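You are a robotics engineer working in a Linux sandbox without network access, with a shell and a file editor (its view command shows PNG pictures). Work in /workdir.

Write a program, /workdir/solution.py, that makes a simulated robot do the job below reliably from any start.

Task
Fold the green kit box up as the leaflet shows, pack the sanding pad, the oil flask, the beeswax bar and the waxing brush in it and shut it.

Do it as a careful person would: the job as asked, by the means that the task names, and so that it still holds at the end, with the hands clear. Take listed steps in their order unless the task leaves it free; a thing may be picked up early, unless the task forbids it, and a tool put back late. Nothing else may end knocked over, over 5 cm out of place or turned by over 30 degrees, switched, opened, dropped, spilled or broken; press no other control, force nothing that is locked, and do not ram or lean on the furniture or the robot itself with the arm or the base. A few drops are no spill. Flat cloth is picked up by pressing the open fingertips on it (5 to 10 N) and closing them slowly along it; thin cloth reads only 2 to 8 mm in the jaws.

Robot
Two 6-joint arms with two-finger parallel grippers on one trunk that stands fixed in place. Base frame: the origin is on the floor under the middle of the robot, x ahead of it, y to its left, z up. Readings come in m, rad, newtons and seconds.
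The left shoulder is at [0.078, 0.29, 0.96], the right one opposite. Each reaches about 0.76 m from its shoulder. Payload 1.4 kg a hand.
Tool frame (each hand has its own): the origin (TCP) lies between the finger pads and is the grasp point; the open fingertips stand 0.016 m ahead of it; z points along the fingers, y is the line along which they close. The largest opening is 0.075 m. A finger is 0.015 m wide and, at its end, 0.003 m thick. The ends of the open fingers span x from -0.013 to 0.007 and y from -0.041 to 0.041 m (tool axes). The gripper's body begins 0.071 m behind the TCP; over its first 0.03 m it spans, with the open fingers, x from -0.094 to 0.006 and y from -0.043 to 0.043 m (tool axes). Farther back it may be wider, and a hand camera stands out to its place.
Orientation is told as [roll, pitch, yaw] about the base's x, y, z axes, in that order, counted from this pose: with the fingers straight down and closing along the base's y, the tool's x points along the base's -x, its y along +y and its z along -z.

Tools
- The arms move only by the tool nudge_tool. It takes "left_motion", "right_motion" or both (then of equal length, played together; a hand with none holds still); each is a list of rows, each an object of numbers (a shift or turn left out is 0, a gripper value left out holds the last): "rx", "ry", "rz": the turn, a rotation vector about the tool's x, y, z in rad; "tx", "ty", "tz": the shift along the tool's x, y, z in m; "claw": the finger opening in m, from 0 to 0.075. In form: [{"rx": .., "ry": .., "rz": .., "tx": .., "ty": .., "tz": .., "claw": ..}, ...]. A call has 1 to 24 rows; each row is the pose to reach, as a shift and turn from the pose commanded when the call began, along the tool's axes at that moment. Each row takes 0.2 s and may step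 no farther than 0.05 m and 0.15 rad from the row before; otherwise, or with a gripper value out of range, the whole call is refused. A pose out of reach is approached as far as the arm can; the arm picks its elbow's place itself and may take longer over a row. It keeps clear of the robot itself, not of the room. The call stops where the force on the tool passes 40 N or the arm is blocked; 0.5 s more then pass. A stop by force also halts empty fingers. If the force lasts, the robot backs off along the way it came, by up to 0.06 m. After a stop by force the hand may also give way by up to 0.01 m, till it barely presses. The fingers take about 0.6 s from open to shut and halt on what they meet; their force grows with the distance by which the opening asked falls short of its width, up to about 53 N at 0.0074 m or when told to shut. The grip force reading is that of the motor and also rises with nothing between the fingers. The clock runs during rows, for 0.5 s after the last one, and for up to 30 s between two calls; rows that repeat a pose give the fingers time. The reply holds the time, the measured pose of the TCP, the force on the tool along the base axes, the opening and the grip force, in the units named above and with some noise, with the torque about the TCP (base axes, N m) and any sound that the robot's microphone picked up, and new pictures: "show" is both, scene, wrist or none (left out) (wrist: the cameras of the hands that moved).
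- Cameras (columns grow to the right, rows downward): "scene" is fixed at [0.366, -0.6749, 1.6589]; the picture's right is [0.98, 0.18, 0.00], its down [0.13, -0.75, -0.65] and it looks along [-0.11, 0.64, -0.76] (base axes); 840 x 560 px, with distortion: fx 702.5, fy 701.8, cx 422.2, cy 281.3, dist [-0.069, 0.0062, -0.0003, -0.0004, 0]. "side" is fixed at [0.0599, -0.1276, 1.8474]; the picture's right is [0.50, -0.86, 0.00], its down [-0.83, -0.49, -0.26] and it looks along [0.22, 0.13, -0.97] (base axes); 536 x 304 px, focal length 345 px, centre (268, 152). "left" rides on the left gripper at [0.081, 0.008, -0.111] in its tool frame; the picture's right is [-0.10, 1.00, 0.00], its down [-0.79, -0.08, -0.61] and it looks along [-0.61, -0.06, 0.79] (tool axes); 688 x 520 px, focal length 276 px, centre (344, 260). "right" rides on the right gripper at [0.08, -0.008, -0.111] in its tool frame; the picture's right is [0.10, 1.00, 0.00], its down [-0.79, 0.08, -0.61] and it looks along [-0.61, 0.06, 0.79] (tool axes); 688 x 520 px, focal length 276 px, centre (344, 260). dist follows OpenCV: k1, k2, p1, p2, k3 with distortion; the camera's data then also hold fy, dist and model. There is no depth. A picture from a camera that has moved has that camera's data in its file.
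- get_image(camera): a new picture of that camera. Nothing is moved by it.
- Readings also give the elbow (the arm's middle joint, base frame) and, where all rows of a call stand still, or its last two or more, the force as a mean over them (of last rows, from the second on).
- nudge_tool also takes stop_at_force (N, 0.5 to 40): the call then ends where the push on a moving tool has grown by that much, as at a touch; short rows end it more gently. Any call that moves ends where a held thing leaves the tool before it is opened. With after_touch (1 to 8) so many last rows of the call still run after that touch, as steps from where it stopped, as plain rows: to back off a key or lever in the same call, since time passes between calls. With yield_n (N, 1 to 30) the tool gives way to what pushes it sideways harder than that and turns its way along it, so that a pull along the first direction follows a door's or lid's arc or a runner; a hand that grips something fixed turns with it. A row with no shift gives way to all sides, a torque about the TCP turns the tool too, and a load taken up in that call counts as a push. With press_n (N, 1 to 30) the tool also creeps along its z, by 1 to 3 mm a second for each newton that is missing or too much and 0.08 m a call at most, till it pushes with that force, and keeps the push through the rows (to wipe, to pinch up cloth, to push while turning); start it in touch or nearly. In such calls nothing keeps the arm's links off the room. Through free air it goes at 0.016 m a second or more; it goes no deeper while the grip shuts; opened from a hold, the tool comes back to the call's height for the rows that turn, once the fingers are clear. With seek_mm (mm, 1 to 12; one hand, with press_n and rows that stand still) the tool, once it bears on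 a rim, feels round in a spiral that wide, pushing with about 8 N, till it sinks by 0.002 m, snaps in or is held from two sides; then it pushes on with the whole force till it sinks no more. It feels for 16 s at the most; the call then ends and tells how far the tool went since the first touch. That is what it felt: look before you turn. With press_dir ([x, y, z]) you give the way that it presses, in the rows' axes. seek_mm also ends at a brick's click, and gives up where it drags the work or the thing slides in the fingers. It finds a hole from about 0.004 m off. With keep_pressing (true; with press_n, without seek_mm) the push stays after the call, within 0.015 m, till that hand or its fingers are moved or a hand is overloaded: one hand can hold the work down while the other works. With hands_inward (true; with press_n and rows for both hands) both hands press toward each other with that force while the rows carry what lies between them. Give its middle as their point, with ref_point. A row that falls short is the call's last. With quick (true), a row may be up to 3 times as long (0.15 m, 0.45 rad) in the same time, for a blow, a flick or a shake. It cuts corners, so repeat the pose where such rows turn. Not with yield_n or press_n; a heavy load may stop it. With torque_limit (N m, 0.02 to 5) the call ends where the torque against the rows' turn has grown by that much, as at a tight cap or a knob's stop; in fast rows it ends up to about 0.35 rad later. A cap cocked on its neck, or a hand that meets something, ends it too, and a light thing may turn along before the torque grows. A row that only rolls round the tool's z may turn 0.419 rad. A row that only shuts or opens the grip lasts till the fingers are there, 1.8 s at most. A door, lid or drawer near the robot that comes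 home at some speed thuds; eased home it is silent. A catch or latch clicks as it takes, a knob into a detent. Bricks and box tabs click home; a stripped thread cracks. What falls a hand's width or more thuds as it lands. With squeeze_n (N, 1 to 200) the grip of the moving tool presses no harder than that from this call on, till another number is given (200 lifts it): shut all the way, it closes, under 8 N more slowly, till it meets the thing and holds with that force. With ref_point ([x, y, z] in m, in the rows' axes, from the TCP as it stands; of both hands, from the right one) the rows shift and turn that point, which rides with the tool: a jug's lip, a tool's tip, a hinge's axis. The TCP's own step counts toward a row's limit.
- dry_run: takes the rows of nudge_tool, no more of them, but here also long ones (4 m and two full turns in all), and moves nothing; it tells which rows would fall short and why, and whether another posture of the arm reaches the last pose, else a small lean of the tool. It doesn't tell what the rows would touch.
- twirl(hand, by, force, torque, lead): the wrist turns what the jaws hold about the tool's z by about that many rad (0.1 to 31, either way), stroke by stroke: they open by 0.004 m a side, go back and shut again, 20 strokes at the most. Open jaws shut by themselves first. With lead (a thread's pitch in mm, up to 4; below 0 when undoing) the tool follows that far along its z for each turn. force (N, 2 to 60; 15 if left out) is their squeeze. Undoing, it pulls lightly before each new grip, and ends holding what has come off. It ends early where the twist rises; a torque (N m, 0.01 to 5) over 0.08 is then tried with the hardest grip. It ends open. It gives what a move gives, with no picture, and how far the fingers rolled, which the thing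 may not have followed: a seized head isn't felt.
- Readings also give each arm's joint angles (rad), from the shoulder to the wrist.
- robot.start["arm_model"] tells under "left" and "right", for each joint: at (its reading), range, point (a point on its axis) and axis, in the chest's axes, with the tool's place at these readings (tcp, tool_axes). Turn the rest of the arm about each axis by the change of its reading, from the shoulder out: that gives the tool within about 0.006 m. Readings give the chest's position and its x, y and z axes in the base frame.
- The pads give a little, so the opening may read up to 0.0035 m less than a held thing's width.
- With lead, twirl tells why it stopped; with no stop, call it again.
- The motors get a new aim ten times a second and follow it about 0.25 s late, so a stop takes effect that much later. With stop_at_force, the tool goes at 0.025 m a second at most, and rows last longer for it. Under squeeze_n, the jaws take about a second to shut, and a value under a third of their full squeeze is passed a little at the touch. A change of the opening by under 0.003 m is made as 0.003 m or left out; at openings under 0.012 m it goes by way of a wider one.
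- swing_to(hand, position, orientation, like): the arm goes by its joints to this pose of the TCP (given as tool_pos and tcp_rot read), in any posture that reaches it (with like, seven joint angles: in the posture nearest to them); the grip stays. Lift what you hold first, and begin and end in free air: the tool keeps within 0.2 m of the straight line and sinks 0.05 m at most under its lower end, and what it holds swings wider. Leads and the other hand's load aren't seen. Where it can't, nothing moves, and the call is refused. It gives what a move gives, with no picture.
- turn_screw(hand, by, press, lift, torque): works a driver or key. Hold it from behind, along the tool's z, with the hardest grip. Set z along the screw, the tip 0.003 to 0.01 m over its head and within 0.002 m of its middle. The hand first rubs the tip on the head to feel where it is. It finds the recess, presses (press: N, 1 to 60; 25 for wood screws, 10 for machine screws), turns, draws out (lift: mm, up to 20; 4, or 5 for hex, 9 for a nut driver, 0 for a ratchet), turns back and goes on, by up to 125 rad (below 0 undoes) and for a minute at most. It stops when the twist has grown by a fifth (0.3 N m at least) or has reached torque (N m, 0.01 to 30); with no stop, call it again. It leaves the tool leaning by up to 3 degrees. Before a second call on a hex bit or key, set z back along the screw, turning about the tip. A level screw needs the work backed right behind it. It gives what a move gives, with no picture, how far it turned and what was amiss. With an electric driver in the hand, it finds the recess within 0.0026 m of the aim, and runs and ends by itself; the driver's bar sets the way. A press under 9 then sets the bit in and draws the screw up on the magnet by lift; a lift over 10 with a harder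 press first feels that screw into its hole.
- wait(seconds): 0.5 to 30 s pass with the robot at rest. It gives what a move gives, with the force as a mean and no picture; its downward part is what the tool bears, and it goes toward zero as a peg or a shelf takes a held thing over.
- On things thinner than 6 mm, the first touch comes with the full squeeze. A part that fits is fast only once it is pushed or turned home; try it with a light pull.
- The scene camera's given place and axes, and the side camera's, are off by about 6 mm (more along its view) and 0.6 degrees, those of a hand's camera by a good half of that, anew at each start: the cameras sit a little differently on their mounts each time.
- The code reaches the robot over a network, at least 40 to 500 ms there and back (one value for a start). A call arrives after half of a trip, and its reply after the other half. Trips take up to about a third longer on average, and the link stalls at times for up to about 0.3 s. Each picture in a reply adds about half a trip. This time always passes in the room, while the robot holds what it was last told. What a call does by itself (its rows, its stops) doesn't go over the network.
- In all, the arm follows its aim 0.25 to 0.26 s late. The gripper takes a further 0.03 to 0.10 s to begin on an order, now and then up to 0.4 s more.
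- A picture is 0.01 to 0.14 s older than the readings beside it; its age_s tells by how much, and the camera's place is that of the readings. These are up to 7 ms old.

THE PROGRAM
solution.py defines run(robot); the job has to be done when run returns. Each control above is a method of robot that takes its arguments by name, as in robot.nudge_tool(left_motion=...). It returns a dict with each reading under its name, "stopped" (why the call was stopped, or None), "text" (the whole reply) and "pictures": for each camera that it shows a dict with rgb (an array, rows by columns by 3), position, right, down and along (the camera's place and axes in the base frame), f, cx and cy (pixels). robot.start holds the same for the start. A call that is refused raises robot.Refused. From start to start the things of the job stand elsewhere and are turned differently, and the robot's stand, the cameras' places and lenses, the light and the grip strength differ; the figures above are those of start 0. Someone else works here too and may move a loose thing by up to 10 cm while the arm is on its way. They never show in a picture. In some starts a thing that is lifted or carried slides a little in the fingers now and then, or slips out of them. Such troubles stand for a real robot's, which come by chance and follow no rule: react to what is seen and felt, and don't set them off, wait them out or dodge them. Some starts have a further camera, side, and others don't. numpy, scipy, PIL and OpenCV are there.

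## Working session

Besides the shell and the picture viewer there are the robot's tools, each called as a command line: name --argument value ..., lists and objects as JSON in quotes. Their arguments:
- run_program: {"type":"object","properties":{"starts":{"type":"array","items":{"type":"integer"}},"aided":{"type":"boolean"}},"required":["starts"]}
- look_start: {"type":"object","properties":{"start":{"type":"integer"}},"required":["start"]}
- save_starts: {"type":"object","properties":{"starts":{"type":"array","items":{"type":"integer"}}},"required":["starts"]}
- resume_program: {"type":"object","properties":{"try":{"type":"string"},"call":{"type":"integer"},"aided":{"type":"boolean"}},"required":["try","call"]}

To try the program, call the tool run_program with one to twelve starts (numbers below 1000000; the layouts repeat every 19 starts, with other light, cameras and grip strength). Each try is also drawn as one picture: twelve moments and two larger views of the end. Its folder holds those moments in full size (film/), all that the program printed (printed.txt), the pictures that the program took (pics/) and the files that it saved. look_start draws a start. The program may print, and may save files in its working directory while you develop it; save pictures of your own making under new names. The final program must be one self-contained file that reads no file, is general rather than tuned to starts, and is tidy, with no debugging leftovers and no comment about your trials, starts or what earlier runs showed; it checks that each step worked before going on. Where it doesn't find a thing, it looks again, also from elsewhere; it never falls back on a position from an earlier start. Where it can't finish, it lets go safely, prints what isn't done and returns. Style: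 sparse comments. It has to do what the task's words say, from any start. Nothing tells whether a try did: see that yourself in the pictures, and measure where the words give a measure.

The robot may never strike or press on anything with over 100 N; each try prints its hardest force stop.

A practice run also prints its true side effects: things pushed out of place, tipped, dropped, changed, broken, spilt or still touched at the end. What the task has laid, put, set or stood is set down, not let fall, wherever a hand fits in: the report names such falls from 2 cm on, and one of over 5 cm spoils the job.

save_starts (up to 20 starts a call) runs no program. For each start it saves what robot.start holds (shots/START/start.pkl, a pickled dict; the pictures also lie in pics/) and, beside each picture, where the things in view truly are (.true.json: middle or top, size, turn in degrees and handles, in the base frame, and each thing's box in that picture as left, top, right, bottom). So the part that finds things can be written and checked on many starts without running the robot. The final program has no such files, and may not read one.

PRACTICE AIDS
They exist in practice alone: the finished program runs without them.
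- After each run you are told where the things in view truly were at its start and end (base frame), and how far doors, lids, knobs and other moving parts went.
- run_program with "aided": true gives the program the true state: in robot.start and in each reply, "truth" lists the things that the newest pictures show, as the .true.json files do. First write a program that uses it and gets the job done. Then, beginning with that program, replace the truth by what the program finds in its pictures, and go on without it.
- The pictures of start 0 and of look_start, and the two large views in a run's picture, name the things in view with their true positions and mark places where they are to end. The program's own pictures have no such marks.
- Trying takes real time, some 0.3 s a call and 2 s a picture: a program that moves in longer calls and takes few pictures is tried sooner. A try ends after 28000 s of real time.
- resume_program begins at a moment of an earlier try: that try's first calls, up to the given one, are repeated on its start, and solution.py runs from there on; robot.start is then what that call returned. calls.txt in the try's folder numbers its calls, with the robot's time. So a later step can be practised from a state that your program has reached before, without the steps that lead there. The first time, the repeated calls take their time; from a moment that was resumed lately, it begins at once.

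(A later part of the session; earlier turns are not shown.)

```bash
cd /workdir; cat src/job.py src/survey.py src/items.py src/place.py
```

```text
# ---------------------------------------------------------------- the job
ON_BASE = [('base', spot) for spot in ((0, -0.03), (0, 0.03), (0, -0.05), (0, 0.05), (0, 0), (0.04, 0), (-0.04, 0))]
ON_LID = [('lid', spot) for spot in ((0.02, 0), (0, 0), (0.02, 0.03), (0.02, -0.03), (0.05, 0), (-0.015, 0))]
ON_FLAT = [('lid', (0.09, 0)), ('lid', (0.04, 0))] + ON_BASE
SHUT_TRIES = 9
WING_PLACES = (0, 0.015, -0.015)
FLAP_PLACES = (0, 0.025, -0.025, 0.048, -0.048)


def any_angle(name, top=130, least=-12):
    return [{name: angle} for angle in range(least, top, 3)]


def persist(rig, what, done, action, check, tries=6):
    """Repeats an action till the check shows that it has worked."""
    for rig.tries in range(tries):
        if done():
            return
        try:
            action()
        except Setback as why:
            say('SETBACK', why)
            rig.clear()
        check()
    if not done():
        raise Trouble(f'could not {what}')


def lift_panel(rig, name, places, holds):
    persist(rig, 'lift the ' + name, lambda: rig.box.angles[name] > (14 if rig.tries < 2 else 9), lambda: peel(rig, [name], places, holds),
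            lambda: inspect(rig, [any_angle(name, 60)]), 8)


def fold_panel(rig, name, top, enough, places, holds):
    def action():
        if rig.box.angles[name] < 9:
            peel(rig, [name], places, holds)
        else:
            fold_over(rig, name, top + 3 * rig.tries, places, holds)

    def check():
        inspect(rig, [any_angle(name)] + [any_angle(ear, 12, -39) for ear in ears_of(name)])
    lift_panel(rig, name, places, holds)
    persist(rig, 'fold the ' + name, lambda: rig.box.angles[name] > enough - 2 * max(0, rig.tries - 1), action, check)


def far_first(rig, part):
    return sorted((f'left {part}', f'right {part}'), key=lambda name: -rig.box.frames[name][0, 3])


def get_ready(rig):
    pictures = [rig.sight.prepare(name, data) for name, data in rig.robot.start['pictures'].items()]
    if find_box(rig, pictures) < 0.6:
        seek_box(rig)
    rig.leaflet = frame(turn(EY, 33), (rim(rig.box)[:, 0].max() + 0.02, rig.box.pose[1, 3], TABLE))
    find_leaflet(rig, pictures, 0.5)
    rig.edge = rig.leaflet[0, 3] - DEPTH
    for hand in HANDS:
        rig.travel(hand, home_pose(hand))
    rig.look('scene', 'side')
    for hand in HANDS:
        calibrate(rig, hand)
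        if hand == 'right':
            find_items(rig, ITEMS)
        rig.travel(hand, home_pose(hand))
    ys = np.r_[rim(rig.box)[:, 1], [F[1, 3] for F in rig.items.values()]]
    rig.span = ys.min(), ys.max()


def lift_inner_wall(rig):
    persist(rig, 'lift the inner wall', lambda: total_of(rig, FRONT) > (13 if rig.tries < 2 else 9), lambda: peel(rig, FRONT[1:], [0, 0.012, -0.012], ON_BASE),
            lambda: inspect(rig, [[{'wall top': angle / 3, 'inner wall': angle * 2 / 3} for angle in range(-6, 70, 3)]]), 8)


def fold_side(rig, name):
    fold_panel(rig, name, 153, 80, (0, 0.03, -0.03, 0.055, -0.055), ON_BASE)


def fold_sides(rig):
    names = far_first(rig, 'side')[::1 if rig.box.pose[0, 3] < 0.42 else -1]
    for name in names:
        fold_side(rig, name)
        square_up(rig)
    for name in names:
        fold_side(rig, name)


def fold_ears(rig, end):
    for name in far_first(rig, end + ' ear')[::-1]:
        persist(rig, 'fold the ' + name, lambda: rig.box.angles[name] > 76, lambda: fold_ear(rig, name, ON_FLAT), lambda: inspect(rig, [any_angle(name, least=-39)]), 4)


def fold_front(rig):
    shapes = [dict(zip(FRONT, angles)) for angles in product(range(0, 91, 10), (8, 25, 45), range(15, 100, 12))] + [{name: LOCKED[name] for name in FRONT}]

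    def check():
        if rig.clicks < 2:
            inspect(rig, [shapes] + [any_angle(name, 140, 45) for name in ('left front ear', 'right front ear', *SIDES)])
    lift_inner_wall(rig)
    persist(rig, 'fold the front wall', lambda: total_of(rig, FRONT) > 262, lambda: roll_front(rig, ON_BASE), check, 5)


def fold_back(rig):
    def check():
        inspect(rig, [any_angle('back wall', 60), any_angle('flap', 60)])
    for name in far_first(rig, 'wing'):
        lift_panel(rig, name, WING_PLACES, ON_BASE)
    lift_panel(rig, 'flap', FLAP_PLACES, ON_BASE)
    persist(rig, 'raise the back wall', lambda: rig.box.angles['back wall'] > 9, lambda: raise_back(rig, ON_BASE), check)
    persist(rig, 'lay the lid back', lambda: rig.box.angles['back wall'] < 21.5 + 2 * rig.tries, lambda: lay_back(rig, ON_BASE), check)


def fold_lid(rig):
    """The hand that holds the lid may brush a wing outward, and such a wing would come down on the tray's rim."""
    wings = far_first(rig, 'wing')
    for _ in range(3):
        for name in wings:
            fold_panel(rig, name, 170, 85, WING_PLACES, ON_LID)
        fold_panel(rig, 'flap', 100, 42, FLAP_PLACES, ON_LID)
        let_go(rig)
        for hand in HANDS:
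            rig.travel(hand, home_pose(hand))
        inspect(rig, [any_angle('back wall', 60)])
        for name in wings:
            look_at_folds(rig, rig.worker, [name], [])
            inspect(rig, [any_angle(name, 110, 56)])
        if min(rig.box.angles[name] for name in wings) > 85:
            break


def free_back_wall(rig, least):
    """Back ears that have been brushed outward would jam the back wall."""
    for name in ('left back ear', 'right back ear'):
        def check():
            inspect(rig, [any_angle(name, 110, 50)])
        check()
        with suppress(Trouble):
            persist(rig, 'turn the ' + name + ' in', lambda: rig.box.angles[name] > (79 if rig.tries else least), lambda: fold_ear(rig, name, (), 102), check, 3)


def shut_box(rig):
    def action():
        tries = rig.tries
        if total_of(rig, BACK) > 164 and tries % 4:
            return press_lid(rig)
        if total_of(rig, BACK) < 140:
            square_up(rig)
        if rig.box.angles['back wall'] < 35:
            free_back_wall(rig, 90 if tries else 83)
        rig.tries = tries
        shut_lid(rig)
    rig.items = {}
    persist(rig, 'shut the lid', lambda: total_of(rig, BACK) > 178, action, lambda: see_lid(rig), SHUT_TRIES)


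def place_tray(rig):
    make_room(rig)
    square_up(rig)


JOB = (('finding the things', get_ready), ('lifting the inner wall', lift_inner_wall), ('the sides', fold_sides), ('the front ears', partial(fold_ears, end='front')),
       ('the front wall', fold_front), ('laying the box straight', place_tray), ('the back ears', partial(fold_ears, end='back')), ('the back wall', fold_back),
       ('the wings and the flap', fold_lid), ('packing', pack), ('shutting the lid', shut_box))


def attempt(rig, stage, tries=3):
    for left in reversed(range(tries)):
        try:
            return stage(rig)
        except Setback as why:
            say('SETBACK in stage', why)
            if not left:
                raise
            rig.clear()


def run(robot):
    rig = Rig(robot)
    for done, (_, stage) in enumerate(JOB):
        try:
            attempt(rig, stage)
        except Exception as why:
            print(f'Stopped: {why}. Not done: ' + ', '.join(what for what, _ in JOB[done:]) + '.')
            return rig.clear()


# ---------------------------------------------------------------- getting to know the place
ALL_CAMERAS = ('scene', 'side') + HANDS
DEPTH = 0.375  # of the table, in front of the leaflet


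def find_box(rig, pictures):
    sight = rig.sight
    sight.locate([(picture, sight.camera(picture.camera)) for picture in pictures])
    return max([sight.fit(picture) for picture in sorted(pictures, key=lambda picture: picture.camera in HANDS)])


def seek_box(rig):
    rig.clear()
    for spot in ((0.4, 0.15), (0.4, 0), (0.45, 0.25)):
        if find_box(rig, rig.pictures(*ALL_CAMERAS)) > 0.6:
            return
        look_at(rig, 'left', (*spot, TABLE))
    raise Trouble('the box is not to be seen')


def find_leaflet(rig, pictures, leeway=0.16):
    """Seeks the line along which table turns into paper, round where the leaflet is thought to be. True if it stands elsewhere."""
    cell, length, was = 0.004, 105, rig.leaflet
    grid = np.stack(np.meshgrid(np.arange(-0.14, 0.2, cell), np.arange(-0.45, 0.45, cell), [0], indexing='ij'), -1)[:, :, 0]
    best, unmoved = (0.0, was), 0.0
    for yaw in np.arange(-30, 31, 1.5):
        pts = apply(frame(turn(EZ, yaw), was[:3, 3]), grid.reshape(-1, 3)).reshape(grid.shape)
        votes, weights = 0, 0.2
        for picture in pictures:
            uv = picture.project(rig.sight.camera(picture.camera), pts.reshape(-1, 3)).reshape(*grid.shape[:2], 2)
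            red, green, blue = (sample(picture.rgb[..., i], uv) + 5 for i in range(3))
            pale, clear = blue / np.maximum(red, green), sample(picture.clear, uv)
            step = np.clip(np.minimum(np.log(blue[4:] / blue[:-4]), 2 * (pale[4:] - pale[:-4])), -0.1, 0.3) * (red > green)[:-4]
            weight = clear[4:] * clear[:-4] * (1 if picture.camera == 'scene' else 0.4)
            votes, weights = votes + weight * (step - 0.03), weights + weight
        away, R = np.linalg.norm(grid[2:-2], axis=2), turn(EZ, yaw) @ turn(EY, 33)
        score = cv2.blur(votes / weights, (length, 3), borderType=cv2.BORDER_CONSTANT) * (0.86 - grid[2:-2, :, 0]) - 0.015 * away / leeway - (away > leeway)
        i, j = np.unravel_index(score.argmax(), score.shape)
        best = max(best, (score[i, j], frame(R, pts[i + 2, j])), key=lambda pair: pair[0])
        if rig.span and R[:, 1] @ was[:3, 1] > 0.997:
            unmoved = max(unmoved, score[away < 0.03].max())
    if best[0] > unmoved + 0.02:
        rig.leaflet = best[1]
    return rig.leaflet is not was


def viewing(hand, target, option, aside=-0.01):
    swing, lean, roll, distance = option
    way = BASES[hand] - target
    R = turn(EZ, deg(np.arctan2(way[1], way[0])) + swing) @ turn(EY, lean) @ turn(EZ, 180 - swing + roll) @ DOWN
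    return at_point(R, target, (aside, 0, distance))


def look_at(rig, hand, target, poorness=lambda C: 0.0, distances=(0.08, 0.12, 0.17)):
    """Brings the hand's camera over the target, where its view is the least poor."""
    arm, options = rig.arms[hand], []
    for option in product((0, 35, -35), (0, 17, 34, 50), (0, 40, -40, 80, -80), distances):
        T = viewing(hand, np.array(target), option, 0.02)
        if rig.reach_cost(hand, T)[0] < 3:
            effort = 4 * np.linalg.norm(T[:3, 3] - arm.pose[:3, 3]) + 0.4 * np.linalg.norm(logm(T[:3, :3].T @ arm.pose[:3, :3]))
            options.append((effort + poorness(T @ arm.camera_mount()) + rig.tries * rig.dice.random(), T))
    T, _ = rig.choose(hand, options, lambda T: [Step(T, OPEN)], rig.spheres(other(hand)), free=True)
    if T is not None:
        rig.travel(hand, T, OPEN)


def look_at_folds(rig, hand, names, before):
    """Goes to where the edges in the picture tell most about these folds, away from the places that it has looked from."""
    box, lens, rival = rig.box, rig.sight.lenses[hand], rig.spheres(other(hand))[0]
    moved = [name for name in NAMES if set(names) & set(lineage(name))]

    def poorness(C):
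        pts, _, across, owner = visible_edges(lens, C, box, moved)
        rays = (pts - C[:3, 3])[:, None] * np.linspace(0.2, 1, 9)[:, None] + C[:3, 3]
        free = gaps_between(np.c_[rays.reshape(-1, 3), np.full(rays.size // 3, 0.015)], rival).reshape(-1, 9).min(1) > 0
        shifts = edge_slopes(lens, C, box, pts, across, owner, False)[free][:, [8 + NAMES.index(name) for name in names]]
        telling = np.minimum(1, (2 * shifts) ** 2).sum(0).min()
        return 30 / (2 + telling) + sum(6 * np.exp(-(np.linalg.norm(C[:3, 3] - place) / 0.08) ** 2) for place in before)
    look_at(rig, hand, np.mean([apply(box.frames[name], PANELS[name].outline.mean(0)) for name in names], 0), poorness, (0.07, 0.11))


def inspect(rig, choices, sure=4.5):
    """Measures some folds, from further places till the pictures leave no doubt. Each choice is a list of guesses."""
    names, seen, before, hand = [name for guesses in choices for name in guesses[0]], [], [], rig.worker
    for left in (3, 2, 1, 0):
        rig.sight.loosen(0.002)
        pictures = rig.sight.aligned(rig.pictures(hand, *([] if seen else ['scene'])), names)
        seen += pictures
        margin = min([rig.sight.decide(seen, guesses) for guesses in choices]) if seen else 0
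        if margin > sure or not left:
            break
        before.append(rig.sight.camera(hand)[:3, 3])
        if left == 2 and not seen:
            seek_box(rig)
        if left == 1 and not rig.holder:
            hand = other(hand)
        look_at_folds(rig, hand, names, before)
    for picture in pictures:
        rig.sight.fit(picture)
    rig.checked(choices, margin, len(before))


def see_items(rig, hand, names, slant=1.45):
    """Notes and gives the poses of those items that the hand's camera shows well from where it is."""
    picture, found = rig.pictures(hand)[0], {}
    rig.sight.fit(picture)
    eye = rig.sight.camera(hand)[:3, 3]
    for name, (fit, pose) in spot_items(rig.sight, picture, names).items():
        packed = name in rig.items and name != rig.wanted and is_packed(rig, name)
        if fit > (0.55 if packed else 0.38) and np.linalg.norm(eye - pose[:3, 3]) < min(0.42, slant * (eye[2] - TABLE)):
            found[name] = pose @ ITEMS[name].reversed if packed and pose[:3, 0] @ rig.items[name][:3, 0] < 0 else pose
    rig.items.update(found)
    rig.spotted(found, hand)
    return found


def look_down_at(rig, hand, spot):
    if hand != rig.worker:
        rig.park(rig.worker)
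    rig.worker = hand
    look_at(rig, hand, spot, lambda C: 20 * (1 + unit(spot - C[:3, 3])[2]) + 20 * abs(C[2, 3] - TABLE - 0.26))


def find_items(rig, names):
    """Looks for the items from near by: where they last were, where the fixed cameras show them, then all over the table."""
    missing = list(names)

    def spots():
        yield from (rig.items[name][:3, 3] for name in list(missing) if name in missing and name in rig.items)
        yield np.array([0.42, -0.2, TABLE])
        for hand in HANDS:
            rig.travel(hand, home_pose(hand))
        for picture in rig.pictures('scene', 'side'):
            yield from (pose[:3, 3] for name, (_, pose) in spot_items(rig.sight, picture, list(missing)).items() if name in missing)
        yield rig.box.pose[:3, 3]
        yield from (np.array([x, y, TABLE]) for y, x in product((-0.25, -0.05, 0.15, -0.42, 0.35), (0.62, 0.3, 0.46)))

    if rig.items and missing:
        for name in see_items(rig, rig.worker, missing):
            missing.remove(name)
    for spot in spots() if missing else ():
        look_down_at(rig, HANDS[int(spot[1] < 0.05)], spot)
        for name in see_items(rig, rig.worker, missing, 1.45 + 0.6 * (spot[0] > 0.6)):
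            missing.remove(name)
        if not missing:
            return
    if missing:
        raise Trouble('could not find the ' + ', the '.join(missing))


def calibrate(rig, hand):
    """The hand looks at the blank in several postures, which shows how far its readings are off."""
    s = 1 if hand == 'left' else -1
    for spot, wish in (((0, -0.03), (0, 0, 0)), ((0, -0.08), (-50 * s, 35, -70 * s)), ((0, -0.03), (0, 35, 0)), ((0, 0), (55 * s, 35, 80 * s)), ((0, -0.03), (0, 12, 95 * s))):
        target = apply(rig.box.pose, (*spot, 0))
        options = [(((np.array(change) / (25, 10, 25, 0.03)) ** 2).sum(), np.r_[wish, 0.11] + change)
                   for change in product((0, 25, -25), (0, 10, 20), (0, 25, -25), (0, 0.04))]
        option, _ = rig.choose(hand, options, lambda o: [Step(viewing(hand, target, o), OPEN)], rig.spheres(other(hand)), 12, True)
        if option is not None:
            rig.travel(hand, viewing(hand, target, option), OPEN)
            rig.look(hand)


# ---------------------------------------------------------------- the things to pack
def block(x0, x1, half, z0, z1):
    return np.array(list(product((x0, x1), (-half, half), (z0, z1)))) / 1000


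class Item:
    """Its frame lies under its middle, x along it. Its looks are coloured blocks, drawn one over the other; the last one is sought first."""

    def __init__(self, size, looks, middle=0.0, underside=None):
        self.length, self.width, self.height = np.array(size) / 1000
        self.high = np.array([self.length / 2, self.width / 2, self.height])
        self.low = self.high * [-1, -1, 0]
        self.looks, self.middle, self.underside = looks, middle, underside
        self.reversed = frame(turn(EZ, 180), 2 * middle * EX)


ITEMS = {'sanding pad': Item((66, 40, 18), [('blue', block(-33, 33, 20, 0, 18))]),
         'oil flask': Item((71, 36, 19), [('black', block(23, 35, 6, 5, 14)), ('brown', block(-34.5, 20, 16.5, 5, 15)), ('white', block(-27.5, 12, 11, 19, 19))], -0.006,
                           Item((71, 36, 19), [('black', block(23, 35, 6, 5, 14)), ('amber', block(-34.5, 20, 16.5, 5, 17))], -0.006)),
         'beeswax bar': Item((60, 34, 18), [('yellow', block(-30, 30, 17, 0, 18))]),
         'waxing brush': Item((68, 28, 19), [('red', block(-34, 34, 14, 9, 19))])}


def ramp(x, a, b):
    return np.clip((x - a) / (b - a), 0, 1)


def colours(picture):
    """How well each pixel matches each colour, judged against the table's wood."""
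    red, green, blue = np.log(picture.rgb + 8).transpose(2, 0, 1)
    u, v, light = red - green - 0.14, blue - green + 0.12, green - 5.07
    wood = (np.hypot(u, v) < 0.12) & (light > -0.5)
    if wood.sum() > 2000:
        u, v, light = (x - np.median(x[wood]) for x in (u, v, light))
    yellow, glossy = (ramp(-v, *limits) * ramp(np.abs(u - 0.05), 0.32, 0.22) for limits in ((0.22, 0.42), (0.09, 0.17)))
    return {'blue': ramp(v, 0.26, 0.42) * ramp(-u, 0.18, 0.3),
            'yellow': glossy * cv2.dilate(cv2.blur(yellow, (3, 3)), np.ones((45, 45))),
            'red': ramp(u, 0.24, 0.44),
            'brown': ramp(u, 0.04, 0.16) * ramp(-light, 0.15, 0.45),
            'amber': ramp(u, 0.14, 0.24) * ramp(u, 0.58, 0.48) * ramp(-light, 0.3, 0.5) * ramp(-v, 0.03, 0.12),
            'white': ramp(v - u, 0.06, 0.18) * ramp(light, -0.2, 0.05) * ramp(np.hypot(u + 0.14, v - 0.13), 0.28, 0.18),
            'black': ramp(-light, 0.4, 0.8) * ramp(u, -0.45, -0.3) * ramp(v - u, 0.05, 0.2)}


def ground(box, eye, ray):
    """The frame, where the ray meets it, of what a thing seen along the ray lies on."""
    for name in ('lid', 'back wall', 'base'):
        F = box.frames[name] @ frame(p=EZ * CARD / 2)
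        point = eye + ray * ((F[:3, 3] - eye) @ F[:3, 2] + 0.012) / (ray @ F[:3, 2]) - 0.012 * F[:3, 2]
        if F[2, 2] > 0.7 and within(PANELS[name].outline, apply(inv(F), point)):
            return frame(F[:3, :3], point)
    return frame(p=eye + ray * (TABLE + 0.012 - eye[2]) / ray[2] - 0.012 * EZ)


class Match:
    """Lays an item's looks onto the part of a picture round the frame F, leaving out what the box's panels screen."""

    def __init__(self, picture, C, box, item, F, shades):
        self.picture, self.C, self.item, clear = picture, C, item, picture.clear.copy()
        for name, P in box.frames.items():
            outline = apply(P, PANELS[name].outline)
            if np.prod(apply(inv(P), [C[:3, 3], apply(F, 0.012 * EZ)])[:, 2]) < 0 and apply(inv(C), outline)[:, 2].min() > 0.01:
                cv2.fillConvexPoly(clear, np.int32(picture.project(C, outline)), 0)
        around = picture.project(C, apply(F, block(-65, 65, 65, 0, 20)))
        self.corner, end = np.clip([around.min(0), around.max(0)], 0, clear.shape[::-1]).astype(int)
        part = np.s_[self.corner[1]:end[1], self.corner[0]:end[0]]
        self.clear, self.chief = clear[part], shades[item.looks[-1][0]][part]
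        self.gains = [0 * self.clear] + [(2 * shades[colour][part] - 0.8) * self.clear for colour, _ in item.looks]

    def outlines(self, F):
        return [cv2.convexHull(np.int32(8 * (self.picture.project(self.C, apply(F, corners)) - self.corner))) for _, corners in self.item.looks]

    def drawn(self, F):
        mask = np.zeros(self.clear.shape, np.uint8)
        for i, outline in enumerate(self.outlines(F)):
            cv2.fillConvexPoly(mask, outline, i + 1, shift=3)
        return mask

    def score(self, F):
        return np.choose(self.drawn(F), self.gains).sum()

    def refined(self, F):
        for scale in (4, 4, 4, 2, 2, 1, 1, 0.5):
            F = max((F @ frame(turn(EZ, 2 * yaw), (x / 1000, y / 1000, 0)) for x, y, yaw in scale * np.vstack([np.zeros(3), np.eye(3), -np.eye(3)])), key=self.score)
        return F

    def fit(self, F):
        """How well the item fits there, from 0 to 1."""
        mask = self.drawn(F) > 0
        area = max(mask.sum(), sum(cv2.contourArea(outline) for outline in self.outlines(F)[:2]) / 64, 1)
        near, far = (cv2.dilate(np.uint8(mask), np.ones(2 * [int(np.sqrt(area) * by) + 3])) for by in (0.15, 0.5))
        return (self.score(F) / 1.2 - 2 * self.chief[far > near].sum()) / area


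def spot_items(sight, picture, names):
    """For each of these items, the best match in the picture: its fit and its pose."""
    C, shades, found = sight.camera(picture.camera), colours(picture), {}
    for name, item in [(name, ITEMS[name]) for name in names] + [(name, ITEMS[name].underside) for name in names if ITEMS[name].underside]:
        colour, corners = item.looks[-1]
        _, _, stats, centres = cv2.connectedComponentsWithStats(np.uint8(cv2.blur(shades[colour], (3, 3)) * picture.clear > 0.45))
        for size, uv in zip(stats[1:, 4], centres[1:]):
            ray = unit(picture.on_plane(C, uv, TABLE)[0] - C[:3, 3])
            if size < 20 or ray[2] > -0.3:
                continue
            F = ground(sight.box, C[:3, 3], ray)
            expected = cv2.contourArea(cv2.convexHull(np.float32(picture.project(C, apply(F, corners)))))
            if 0.3 < size / expected < 2.5 and 0.14 < F[0, 3] < 0.95 and abs(F[1, 3]) < 0.65:
                match = Match(picture, C, sight.box, item, F, shades)
                pose = match.refined(max((F @ frame(turn(EZ, yaw)) @ frame(p=-item.middle * EX) for yaw in range(0, 360, 20)), key=match.score))
                pose = max(pose, match.refined(pose @ item.reversed), key=match.score)
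                if match.fit(pose) > max(found.get(name, (0,))[0], 0.33 if item is ITEMS[name] else 0.42):
                    found[name] = match.fit(pose), pose
    return found


# ---------------------------------------------------------------- laying the blank straight
def rim(box, names=NAMES):
    """Points along the cut edges, as spheres just over the table."""
    pts = np.vstack([apply(box.frames[name], EDGE_AT[EDGE_PANEL == NAMES.index(name)]) for name in names])
    return np.c_[pts[:, :2], np.full(len(pts), TABLE + 0.009), np.zeros(len(pts))]


def slid(start, goal, share):
    middle = frame(p=(0, -0.06, 0))
    return between(start @ middle, goal @ middle, share) @ inv(middle)


def best_place(rig, shyness=4):
    """How awkward the best pose of the box is for the arms, of those clear of the things around, and that pose; None if it lies well enough."""
    start, own = rig.box.pose, rig.box.moved(np.eye(4))
    edge, wall = rig.edge, rig.leaflet[0, 3]
    facing, tray = np.sign(start[0, 0]), rig.box.angles['front wall'] > 45
    ends = ((['flap'], 0.05), (['left wing', 'right wing'], 0.025)) if tray else ((['inner wall'], 0.04),)
    parts = [(rim(own, names)[::3], room) for names, room in ends]
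    whole = rim(own)[::2]
    near, far, least, behind, ahead = (0.375, 0.40, 0.125, 0.115 if rig.items else 0.097, 0.18) if tray else (0.395, 0.42, 0.06, 0.085, 0.145)

    def at(pose, spheres):
        return np.c_[apply(pose, spheres[:, :3])[:, :2], spheres[:, 2:]]

    def awkward(pose):
        x, y = pose[0, 3], pose[1, 3] * facing
        return ((deg(np.arcsin(pose[1, 0])) / 5) ** 2 + (max(0, near - x, x - far) / 0.016) ** 2 + (max(0, y - 0.15) / 0.04) ** 2 + max(0, least - y) / 0.012
                + (max(0, edge + behind - x) / 0.008) ** 2 + (max(0, x + ahead - wall) / 0.008) ** 2)

    def clearances(spheres):
        return np.array([gaps_to_block(spheres, F, ITEMS[name].low, ITEMS[name].high).min() for name, F in rig.items.items() if name != rig.wanted])

    def crowded(pose):
        cost = sum(shyness * (max(0, 1 - rig.item_gaps(at(pose, pts)).min() / room)) ** 2 for pts, room in parts)
        count = int(np.linalg.norm(at(pose, whole) - at(start, whole), axis=1).max() / 0.012) + 1
        path = np.vstack([at(slid(start, pose, t), whole) for t in np.arange(1, count + 1) / count])
        beyond = max(0, path[:, 1].max() - rig.span[1], path[:, 0].max() - max(wall - 0.01, at(start, whole)[:, 0].max()))
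        bumps = np.maximum(0, np.minimum(0.008, clearances(at(start, whole))) - clearances(path))
        return cost + (beyond / 0.01) ** 2 + ((bumps / 0.004) ** 2).sum()

    poses = [frame(turn(EZ, 90 - 90 * facing + yaw), (x, start[1, 3] + dy, TABLE))
             for yaw, x, dy in product((0, 4, -4, 8, -8, 13, -13), np.arange(0.34, 0.47, 0.0125), np.arange(-0.105, 0.11, 0.015))]
    best, pick = awkward(start) + crowded(start) - 2.5, None
    for dislike, pose in sorted(((awkward(pose) + 5 * np.linalg.norm(pose[:3, 3] - start[:3, 3]), pose) for pose in poses), key=lambda pair: pair[0]):
        if dislike >= best:
            break
        best, pick = min((best, pick), (dislike + crowded(pose), pose), key=lambda pair: pair[0])
    return best, pick


def slide(rig, goal):
    """Takes a standing wall between the jaws and draws the box over the table by it."""
    def held(option, share, claw=0.0, lift=0.0):
        name, along, lean, flip = option
        now = rig.box.moved(slid(rig.box.pose, goal, share))
        F = now.frames[name]
        R = tool(F[:3, :3] @ turn(EZ, lean) @ -EX, y=flip * F[:3, 2])
        return Step(shifted(at_point(R, apply(F, (0.028, along, 0.0035 * (name == 'front wall'))), (0.002, 0, TIP_Z)), lift * EZ), claw, box=now)

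    walls = [name for name in ('front wall', *SIDES) if rig.box.angles[name] > 65]
    options = [((along / 0.04) ** 2 + (lean / 22) ** 2, (name, along, lean, flip))
               for name, along, lean, flip in product(walls, (0, 0.035, -0.035), (0, 15, -15, 28, -28), (1, -1))]
    hand, option = assign(rig, 'shift the box', options, lambda o: [held(o, share, 0.032, lift) for share in (0, 1) for lift in (0, 0.03)])
    approach(rig, hand, lambda: held(option, 0, lift=0.04).T, 0.032)
    rig.follow(hand, [held(option, 0, 0.032, lift) for lift in (0.015, 0)], limit=2)
    rig.send({hand: [held(option, 0, claw) for claw in (0.022, 0.014, 0.007, 0)]}, rest=1, squeeze_n=200)
    count = len(line(held(option, 0).T, held(option, 1).T, 0.008, 0.03))
    rig.send({hand: [held(option, share, lift=0.004) for share in np.linspace(0, 1, count + 1)]})
    rig.follow(hand, [held(option, 1)], limit=2)
    rig.trace(hand, held(option, 1))
    rig.ease(hand, [held(option, 1, 0.032, lift) for lift in (0, 0, 0, 0.012, 0.03, 0.055)], rows=6)
    rig.sight.x[Sight.BOX:Sight.BOX + 3] = goal[0, 3], goal[1, 3], np.arctan2(goal[1, 0], goal[0, 0])


def square_up(rig, shyness=4):
    for rig.tries in range(2):
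        _, goal = best_place(rig, shyness)
        if goal is None:
            return
        say('GOAL', goal[:2, 3] * 1000, deg(np.arctan2(goal[1, 0], goal[0, 0])).round(), rig.status())
        let_go(rig)
        try:
            slide(rig, goal)
        except Setback as why:
            say('SETBACK', why)
            rig.clear()
        rig.sight.loosen(0.01)
        if not rig.look('scene', rig.worker):
            seek_box(rig)
        if rig.box.angles['front wall'] < 65:
            inspect(rig, [any_angle(name, 100, 50) for name in SIDES if rig.box.angles[name] > 50])
```

```bash
cd /workdir; cat src/pack.py; cat mk.sh src/p1.py
```

```text
# ---------------------------------------------------------------- packing
ROOM = np.array([(-0.085, -0.072), (0.085, 0.06)])  # of the tray's floor, clear of where the wings and the flap come down
BERTHS = [(x, y) for y in (0.022, -0.031) for x in (0.04, -0.04)]
SQUEEZE = 28


def corners(name, F):
    return apply(F, list(product(*zip(ITEMS[name].low, ITEMS[name].high))))


def is_packed(rig, name):
    p = apply(inv(rig.box.pose), corners(name, rig.items[name]))[:, :2]
    return (p > ROOM[0]).all() and (p < ROOM[1]).all()


def filling(name, F):
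    """The item as spheres."""
    item = ITEMS[name]
    pts = list(product(np.linspace(-1, 1, 5) * (item.high[0] - 0.008), np.linspace(-1, 1, 3) * (item.high[1] - 0.008), [0.01]))
    return np.c_[apply(F, pts), np.full(len(pts), 0.009)]


def berths(rig, name):
    """Free places in the tray, each with a dislike: those of two rows of two, else any other, else on top of the rest."""
    floor = rig.box.pose @ frame(p=CARD * EZ)
    rows = [(-20 * y, floor @ frame(p=(x, y, 0))) for x, y in BERTHS]
    others = [(2.0, floor @ frame(turn(EZ, yaw), (x, y, 0))) for x, y, yaw in product(np.linspace(-0.06, 0.06, 7), np.linspace(-0.045, 0.035, 6), (0, 90))]
    for places in (rows, others):
        places = [(dislike, F) for dislike, F in places if rig.item_gaps(filling(name, F)).min() > 0.001
                  and (np.abs(apply(inv(floor), corners(name, F))[:, :2] - ROOM.mean(0)) < np.diff(ROOM, axis=0) / 2 - 0.004).all()]
        if places:
            return places[:8]
    return [(0.0, F @ frame(p=ITEMS[under].height * EZ)) for under, F in rig.items.items() if under != name and is_packed(rig, under)]


def way_stations(rig):
    """Free places on the table."""
    places = []
    for x, y in product(np.arange(rig.edge + 0.06, rig.leaflet[0, 3] - 0.05, 0.04), np.arange(rig.span[0], rig.span[1] - 0.04, 0.04)):
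        column = np.array([(x, y, TABLE + z, 0.04) for z in np.arange(0.01, 0.15, 0.03)])
        if min(gaps(column).min() for gaps in (rig.box.gaps, rig.item_gaps, rig.leaflet_gaps)) > 0.015:
            places += [frame(turn(EZ, yaw), (x, y, TABLE)) for yaw in range(0, 180, 45)]
    return places


def grip_pose(name, grip):
    """The hand's pose in the item's frame, and the item's width between the jaws."""
    item, (yaw, pitch, roll) = ITEMS[name], grip
    width, middle = (item.width, item.middle) if yaw % 180 == 0 else (item.length, 0.0)
    T = at_point(turn(EZ, yaw) @ DOWN @ turn(EY, pitch) @ turn(EX, roll), (middle, 0, 0.01), (-0.001, 0, 0.008))
    return shifted(T, EZ * (0.003 - apply(T, finger_points(width + 0.008, 0))[:, 2].min())), width


def taking(name, F, grip, lift=0.0, room=0.022):
    T, width = grip_pose(name, grip)
    return Step(shifted(F @ T, lift * EZ), min(OPEN, width + room), exempt=0.012)


def leaving(name, hand, grip, place, lift=0.0, slip=0.0):
    """Where the reach asks for it, the hand leans toward its arm, and the item comes down on an edge."""
    G, flip, lean = place
    own, width = grip_pose(name, grip)
    own = shifted(own, -slip * EX)
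    F = frame(turn(unit(np.cross(EZ, BASES[hand] - G[:3, 3])), lean) @ G[:3, :3] @ turn(EZ, flip), G[:3, 3])
    lowest = min(corners(name, F)[:, 2].min(), apply(F @ own, finger_points(width + 0.008, 0))[:, 2].min() - 0.002)
    return Step(shifted(F @ own, (G[2, 3] - lowest + lift) * EZ), min(OPEN, width + 0.01), exempt=0.012, spare=0.005)


class Porter:
    """Weighs the ways to carry an item. A plan is a hand, its grip and a place."""

    def __init__(self, rig, name):
        self.rig, self.name = rig, name
        self.rivals = {hand: rig.swept(other(hand), [Step(home_pose(other(hand)))]) for hand in HANDS}
        self.across = [((pitch / 25) ** 2 + (roll / 4.5) ** 2 + rig.tries * rig.dice.random(), (yaw, pitch, roll))
                       for yaw, pitch, roll in product((0, 180), (0, 12, -12, 22, -22, 30, -30, -40), (0, 10, -10))]
        self.lengthwise = [(10 + (pitch / 25) ** 2 + rig.tries * rig.dice.random(), (yaw, pitch, 0))
                           for yaw, pitch in product((90, 270), (0, 15, -15, 30, -30, 40, -40, -50, -60)) if ITEMS[name].length < 0.069]

    def setting(self, places):
        """Gives for a hand and its grip the best of these places, and its cost."""
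        options = [(dislike + (lean / 11) ** 2, (G, flip, lean)) for dislike, G in places for flip in (0, 180) for lean in (0, 13, 25)]
        return cache(lambda hand, grip: self.rig.choose(hand, options, lambda place: [leaving(self.name, hand, grip, place, lift) for lift in (0, 0.045)],
                                                        self.rivals[hand], 30))

    def is_open(self, F, grip):
        """Whether the fingers get down to the item without any card coming between them."""
        above, down = (taking(self.name, F, grip, lift) for lift in (0.08, 0.003))
        return not any(pierces(self.rig.box, [above.T, down.T], width) for width in (0, down.claw / 2, down.claw + 0.008))

    def best(self, F, grips, setting, ceiling):
        plan = None
        for hand, (dislike, grip) in product(HANDS[::-1], sorted(grips)):
            cost = dislike + self.rig.cost(hand, [taking(self.name, F, grip)], self.rivals[hand], ceiling - dislike)
            if cost < ceiling and self.is_open(F, grip) and cost + setting(hand, grip)[1] < ceiling and setting(hand, grip)[0]:
                ceiling, plan = cost + setting(hand, grip)[1], (hand, grip, setting(hand, grip)[0])
        return ceiling, plan

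    def to_tray(self):
        """The cost and the plan of getting the item into the tray, or else to where it can be taken there from."""
        rig, name = self.rig, self.name
        F, into_tray = rig.items[name], self.setting(berths(rig, name))
        cost, plan = self.best(F, self.across, into_tray, 18 + 8 * rig.tries)
        if cost > 6.5:
            level = [option for option in self.across if option[1][2] == 0]
            stations = [(self.best(G, level, into_tray, min(12, cost - 3)), G) for G in way_stations(rig)]
            stations = [(onward + 2, G) for (onward, found), G in stations if found]
            cost, plan = min((cost, plan), self.best(F, self.across + self.lengthwise, self.setting(stations), cost), key=lambda pair: pair[0])
        if plan: say(f'{plan[0][0]} carry {name}', plan[1], (apply(inv(rig.box.pose), plan[2][0][:3, 3])[:2] * 1000).round(), plan[2][1:], f'cost {cost:.1f}')
        return cost, plan

    def aside(self, goal):
        """The plan that gets the item well away from where the box is to lie."""
        box, places = self.rig.box.moved(goal), []
        for G in way_stations(self.rig):
            room = box.gaps(filling(self.name, G)).min()
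            if room > 0.03:
                places.append((max(0, 0.07 - room) / 0.015 + ((G[0, 3] - 0.38) / 0.1) ** 2, G))
        cost, plan = self.best(self.rig.items[self.name], self.across, self.setting(places), 18)
        if plan: say(f'{plan[0][0]} carry {self.name} aside', plan[1], (plan[2][0][:2, 3] * 1000).round(), plan[2][1:], f'cost {cost:.1f}')
        return plan


def draw_nearer(rig, name):
    """Hooks the shut fingers over an item that can't be gripped where it lies, and draws it toward the arm."""
    item, hand = ITEMS[name], HANDS[int(rig.items[name][1, 3] < 0)]

    def hooked(option, drawn=0.0, lift=0.0, down=0.0):
        aside, swing, lean, roll, over = option
        F = rig.items[name]
        home = deg(np.arctan2(*(BASES[hand] - F[:3, 3])[1::-1]))
        way, R = turn(EZ, home + aside) @ EX, turn(EZ, home + swing) @ turn(EY, lean) @ turn(EZ, roll) @ DOWN
        rim = (item.high[:2] / (np.abs(way @ F[:3, :2]) + 1e-6)).min() * (over > 0)
        own = (0.004 if R[2, 0] < 0 else -0.003, 0, TIP_Z - over)
        return Step(at_point(R, F[:3, 3] + (item.height + lift) * EZ + (drawn - rim) * way, own), 0.0, -down * (EZ - 0.4 * way * (drawn > 0)), own)

    def free(option):
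        path = [shifted(rig.items[name], hooked(option, drawn).T[:3, 3] - hooked(option).T[:3, 3]) for drawn in (0.03, 0.06, 0.09)]
        return all(min(rig.item_gaps(filling(name, F)).min(), rig.box.gaps(filling(name, F)).min(), F[0, 3] - rig.edge - 0.05) > 0 for F in path)

    options = [((aside / 20) ** 2 + (swing / 25) ** 2 + (lean / 50) ** 2 + 4 * (not over) + rig.tries * rig.dice.random(), (aside, swing, lean, roll, over))
               for aside, swing, lean, roll, over in product((0, 20, -20, 40, -40), (0, 15, -15), (20, 35, 45, 53, 61), range(0, 360, 45), (0.011, 0))]
    option, cost = rig.choose(hand, [pair for pair in options if free(pair[1])], lambda o: [hooked(o, 0, 0.02), hooked(o, 0, 0, 5), hooked(o, 0.09)])
    if option is None:
        raise Setback(f'no way to get at the {name}')
    say(f'{hand[0]} draw {name}', option, f'cost {cost:.1f}')
    rig.worker = hand
    rig.park(other(hand))
    rig.travel(hand, hooked(option, 0, 0.03).T, 0.0)
    see_items(rig, hand, [name], 3.5)
    rig.follow(hand, [hooked(option, 0, lift) for lift in (0.02, 0.008, 0.003)], limit=2)
    rig.send({hand: [hooked(option, 0, 0, down) for down in (2, 4, 5)] + [hooked(option, drawn, 0, 5) for drawn in np.arange(0.005, 0.091, 0.007)]})
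    rig.trace(hand, hooked(option, 0.09))
    rig.ease(hand, [hooked(option, 0.088, lift) for lift in (0, 0.01, 0.03, 0.05)], rows=4)
    rig.items[name] = shifted(rig.items[name], hooked(option, 0.085).T[:3, 3] - hooked(option).T[:3, 3])


def pick_up(rig, name, hand, grip):
    """Grips the item, and tells whether it lay the other way round than thought."""
    arm, item, planned = rig.arms[hand], ITEMS[name], rig.items[name]
    rig.park(other(hand))
    above = taking(name, planned, grip, 0.04)
    rig.travel(hand, above.T, above.claw)
    if find_leaflet(rig, rig.pictures(hand, 'scene', 'side')):
        raise Setback('the leaflet has moved')
    for lift in (0.022, None):
        seen = see_items(rig, hand, [name], 3.5).get(name)
        if seen is None and lift:
            raise Setback(f'the {name} is not where it was')
        if seen is not None:
            backward = seen[:3, 0] @ planned[:3, 0] < 0
            F = seen @ item.reversed if backward else seen
        if np.linalg.norm(F[:3, 3] - planned[:3, 3]) > 0.03 or F[:3, 0] @ planned[:3, 0] < 0.95:
            raise Setback(f'the {name} has moved')
        if lift:
            rig.follow(hand, [taking(name, F, grip, lift)] * 2, limit=3)
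    rig.follow(hand, [taking(name, F, grip, lift) for lift in (0.012, 0.003, 0)], limit=2)
    rig.trace(hand, taking(name, F, grip))
    if (tip_of(arm.pose) - tip_of(arm.goal))[2] > 0.008:
        raise Setback(f'a finger has come down on the {name}')
    rig.send({hand: [Step(arm.goal, 0.0)]}, rest=2, squeeze_n=SQUEEZE)
    rig.ease(hand, [Step(arm.goal)], rows=2)
    say('  grip', round(arm.width * 1000), arm.grip)
    if arm.width < 0.008:
        raise Setback(f'the jaws missed the {name}')
    rig.carrying = hand, apply(inv(arm.goal), filling(name, F)[1::3, :3])
    return backward


def look_past(rig, name, hand, grip, backward):
    """Looks at the box past the item in the hand. Gives by how much that lies farther along itself than the grip was meant."""
    item, picture, C = ITEMS[name], rig.pictures(hand)[0], rig.sight.camera(hand)
    F = rig.arms[hand].pose @ inv(grip_pose(name, grip)[0])
    ends = item.reversed if backward else np.eye(4)
    match = Match(picture, C, rig.box, item, F, colours(picture))
    slip = max(np.arange(-0.02, 0.021, 0.002), key=lambda slip: match.score(F @ frame(p=slip * EX) @ ends) * (1 - 20 * slip ** 2))
    slip = slip * (match.fit(F @ frame(p=slip * EX) @ ends) > 0.15 and grip[0] % 180 == 0) + ends[0, 3]
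    say(f'  slip {slip * 1000:.0f} fit {match.fit(F @ frame(p=(slip - ends[0, 3]) * EX) @ ends):.2f}', rig.true_slip(name, F))
    picture.hide(C, filling(name, F @ frame(p=slip * EX)), 0.006)
    rig.sight.loosen(0.002)
    if rig.sight.fit(picture) < 0.6 and not rig.look('scene', 'side') and find_box(rig, rig.pictures('scene', 'side') + [picture]) < 0.6:
        raise Setback('the box is not where it was')
    return slip


def set_down(rig, name, hand, grip, backward, place):
    def check():
        if arm.width < 0.008:
            raise Setback(f'the {name} has slipped out')

    arm, home = rig.arms[hand], inv(rig.box.pose) @ place[0]
    rig.send({hand: [Step(rig.raised(hand, arm.goal, height)) for height in (0.015, 0.03, 0.05)]})
    check()
    rig.travel(hand, rig.raised(hand, leaving(name, hand, grip, place).T, 0.09))
    check()
    slip = look_past(rig, name, hand, grip, backward)
    if np.abs(home[:2, 3]).max() < 0.07:
        place = rig.box.pose @ home, *place[1:]
    if np.linalg.norm((tip_of(arm.goal) - tip_of(leaving(name, hand, grip, place).T))[:2]) > 0.05:
        rig.travel(hand, rig.raised(hand, leaving(name, hand, grip, place).T, 0.09))
    steps = [Step(leaving(name, hand, grip, place, lift, slip).T) for lift in (0.055, 0.035, 0.015, 0.004, 0)]
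    rig.follow(hand, [step for step in steps if arm.joints_for(step.T)[1] < -0.003] or steps[-1:], limit=3)
    rig.trace(hand, steps[-1])
    check()
    if (tip_of(arm.pose) - tip_of(arm.goal))[2] > 0.016:
        raise Setback(f'the {name} does not go down')
    rig.carrying, rig.items[name] = None, place[0] @ frame(turn(EZ, place[1] + 180 * backward))
    rig.send({hand: [Step(arm.goal, arm.width + 0.012)]}, rest=2, squeeze_n=200)
    rig.ease(hand, [Step(rig.raised(hand, arm.goal, height)) for height in (0.012, 0.03, 0.05, 0.07)], rows=4)
    rig.wanted = None
    see_items(rig, hand, [name], 2)


def carry(rig, name, hand, grip, place):
    rig.worker = hand
    backward = pick_up(rig, name, hand, grip)
    back = rig.items[name] @ frame(turn(EZ, 180 * backward)), 0, 0
    for goal in (place, place, back, back):
        try:
            return set_down(rig, name, hand, grip, backward, goal)
        except Setback as why:
            if not rig.carrying or rig.arms[hand].width < 0.008:
                raise
            say('SETBACK', why)
            rig.ease(hand, [Step(rig.arms[hand].goal)], rows=2)
    raise Setback(f'could not set the {name} down')


def make_room(rig):
    """Puts an item aside that keeps the box from a much better place."""
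    let_go(rig)
    for rig.tries in range(3):
        rig.wanted = None
        now, trials = best_place(rig)[0], []
        for rig.wanted in ITEMS if now > 4 else ():
            trials.append((*best_place(rig), rig.wanted))
        cost, goal, rig.wanted = min(trials, key=lambda trial: trial[0], default=(now, None, None))
        plan = cost < now - 3 and goal is not None and Porter(rig, rig.wanted).aside(goal)
        if not plan:
            break
        try:
            carry(rig, rig.wanted, *plan)
        except Setback as why:
            say('SETBACK', why)
            rig.rise(rig.worker)
            find_items(rig, ITEMS)
    rig.wanted = None


def make_way(rig):
    """Draws the box away from an item that lies too near it to be gripped."""
    packed = {name: inv(rig.box.pose) @ rig.items.pop(name) for name in ITEMS if is_packed(rig, name)}
    rig.wanted = None
    try:
        square_up(rig, 30)
    finally:
        rig.items.update({name: rig.box.pose @ F for name, F in packed.items()})


def pack(rig):
    let_go(rig)
    failures, unsure, cramped = dict.fromkeys(ITEMS, 0), list(ITEMS), set()
    for _ in range(22):
        try:
            find_items(rig, unsure)
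            unsure = []
            if all(is_packed(rig, name) for name in ITEMS):
                look_down_at(rig, HANDS[int(rig.box.pose[1, 3] < 0)], rig.box.pose[:3, 3])
                see_items(rig, rig.worker, ITEMS)
            loose = [name for name in ITEMS if not is_packed(rig, name)]
            if not loose:
                return
            name = rig.wanted = min(loose, key=lambda name: (failures[name], -rig.items[name][1, 3]))
            rig.tries, unsure = failures[name], [name]
            failures[name] += 1
            cost, plan = Porter(rig, name).to_tray()
            if cost > 8 and rig.box.gaps(filling(name, rig.items[name])).min() < 0.05 and name not in cramped:
                cramped.add(name)
                make_way(rig)
            elif plan:
                carry(rig, name, *plan)
                unsure = []
            elif rig.tries or len(loose) == 1:
                draw_nearer(rig, name)
            else:
                unsure = []
        except Setback as why:
            say('SETBACK', why)
            rig.rise(rig.worker)
        rig.wanted = None
    raise Trouble('could not pack the ' + ', the '.join(name for name in ITEMS if not is_packed(rig, name)))
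#!/bin/bash
cd /workdir; for f in kin arm box geo eye items rig survey fold place $(ls src | grep -E '^(pack|shut|job)\.py' | sed 's/.py//' | awk '{a[$0]=1} END{split("pack shut job",o); for(i=1;i<4;i++) if(a[o[i]]) print o[i]}') dev "$@"; do cat src/$f.py; done > solution.py; python3 -m py_compile solution.py


STAGES=list(zip('cal peeled sides frontears tray square2 backears back folded packed shut'.split(),[lambda g: g.blind or get_ready(g)]+[f for _,f in JOB[1:]]))
def stages(g,first,last):
    names=[n for n,_ in STAGES]
    for n,f in STAGES[names.index(first):names.index(last)+1]:
        attempt(g,f); g.mark(n)
def play(g): stages(g,'cal','shut')
```

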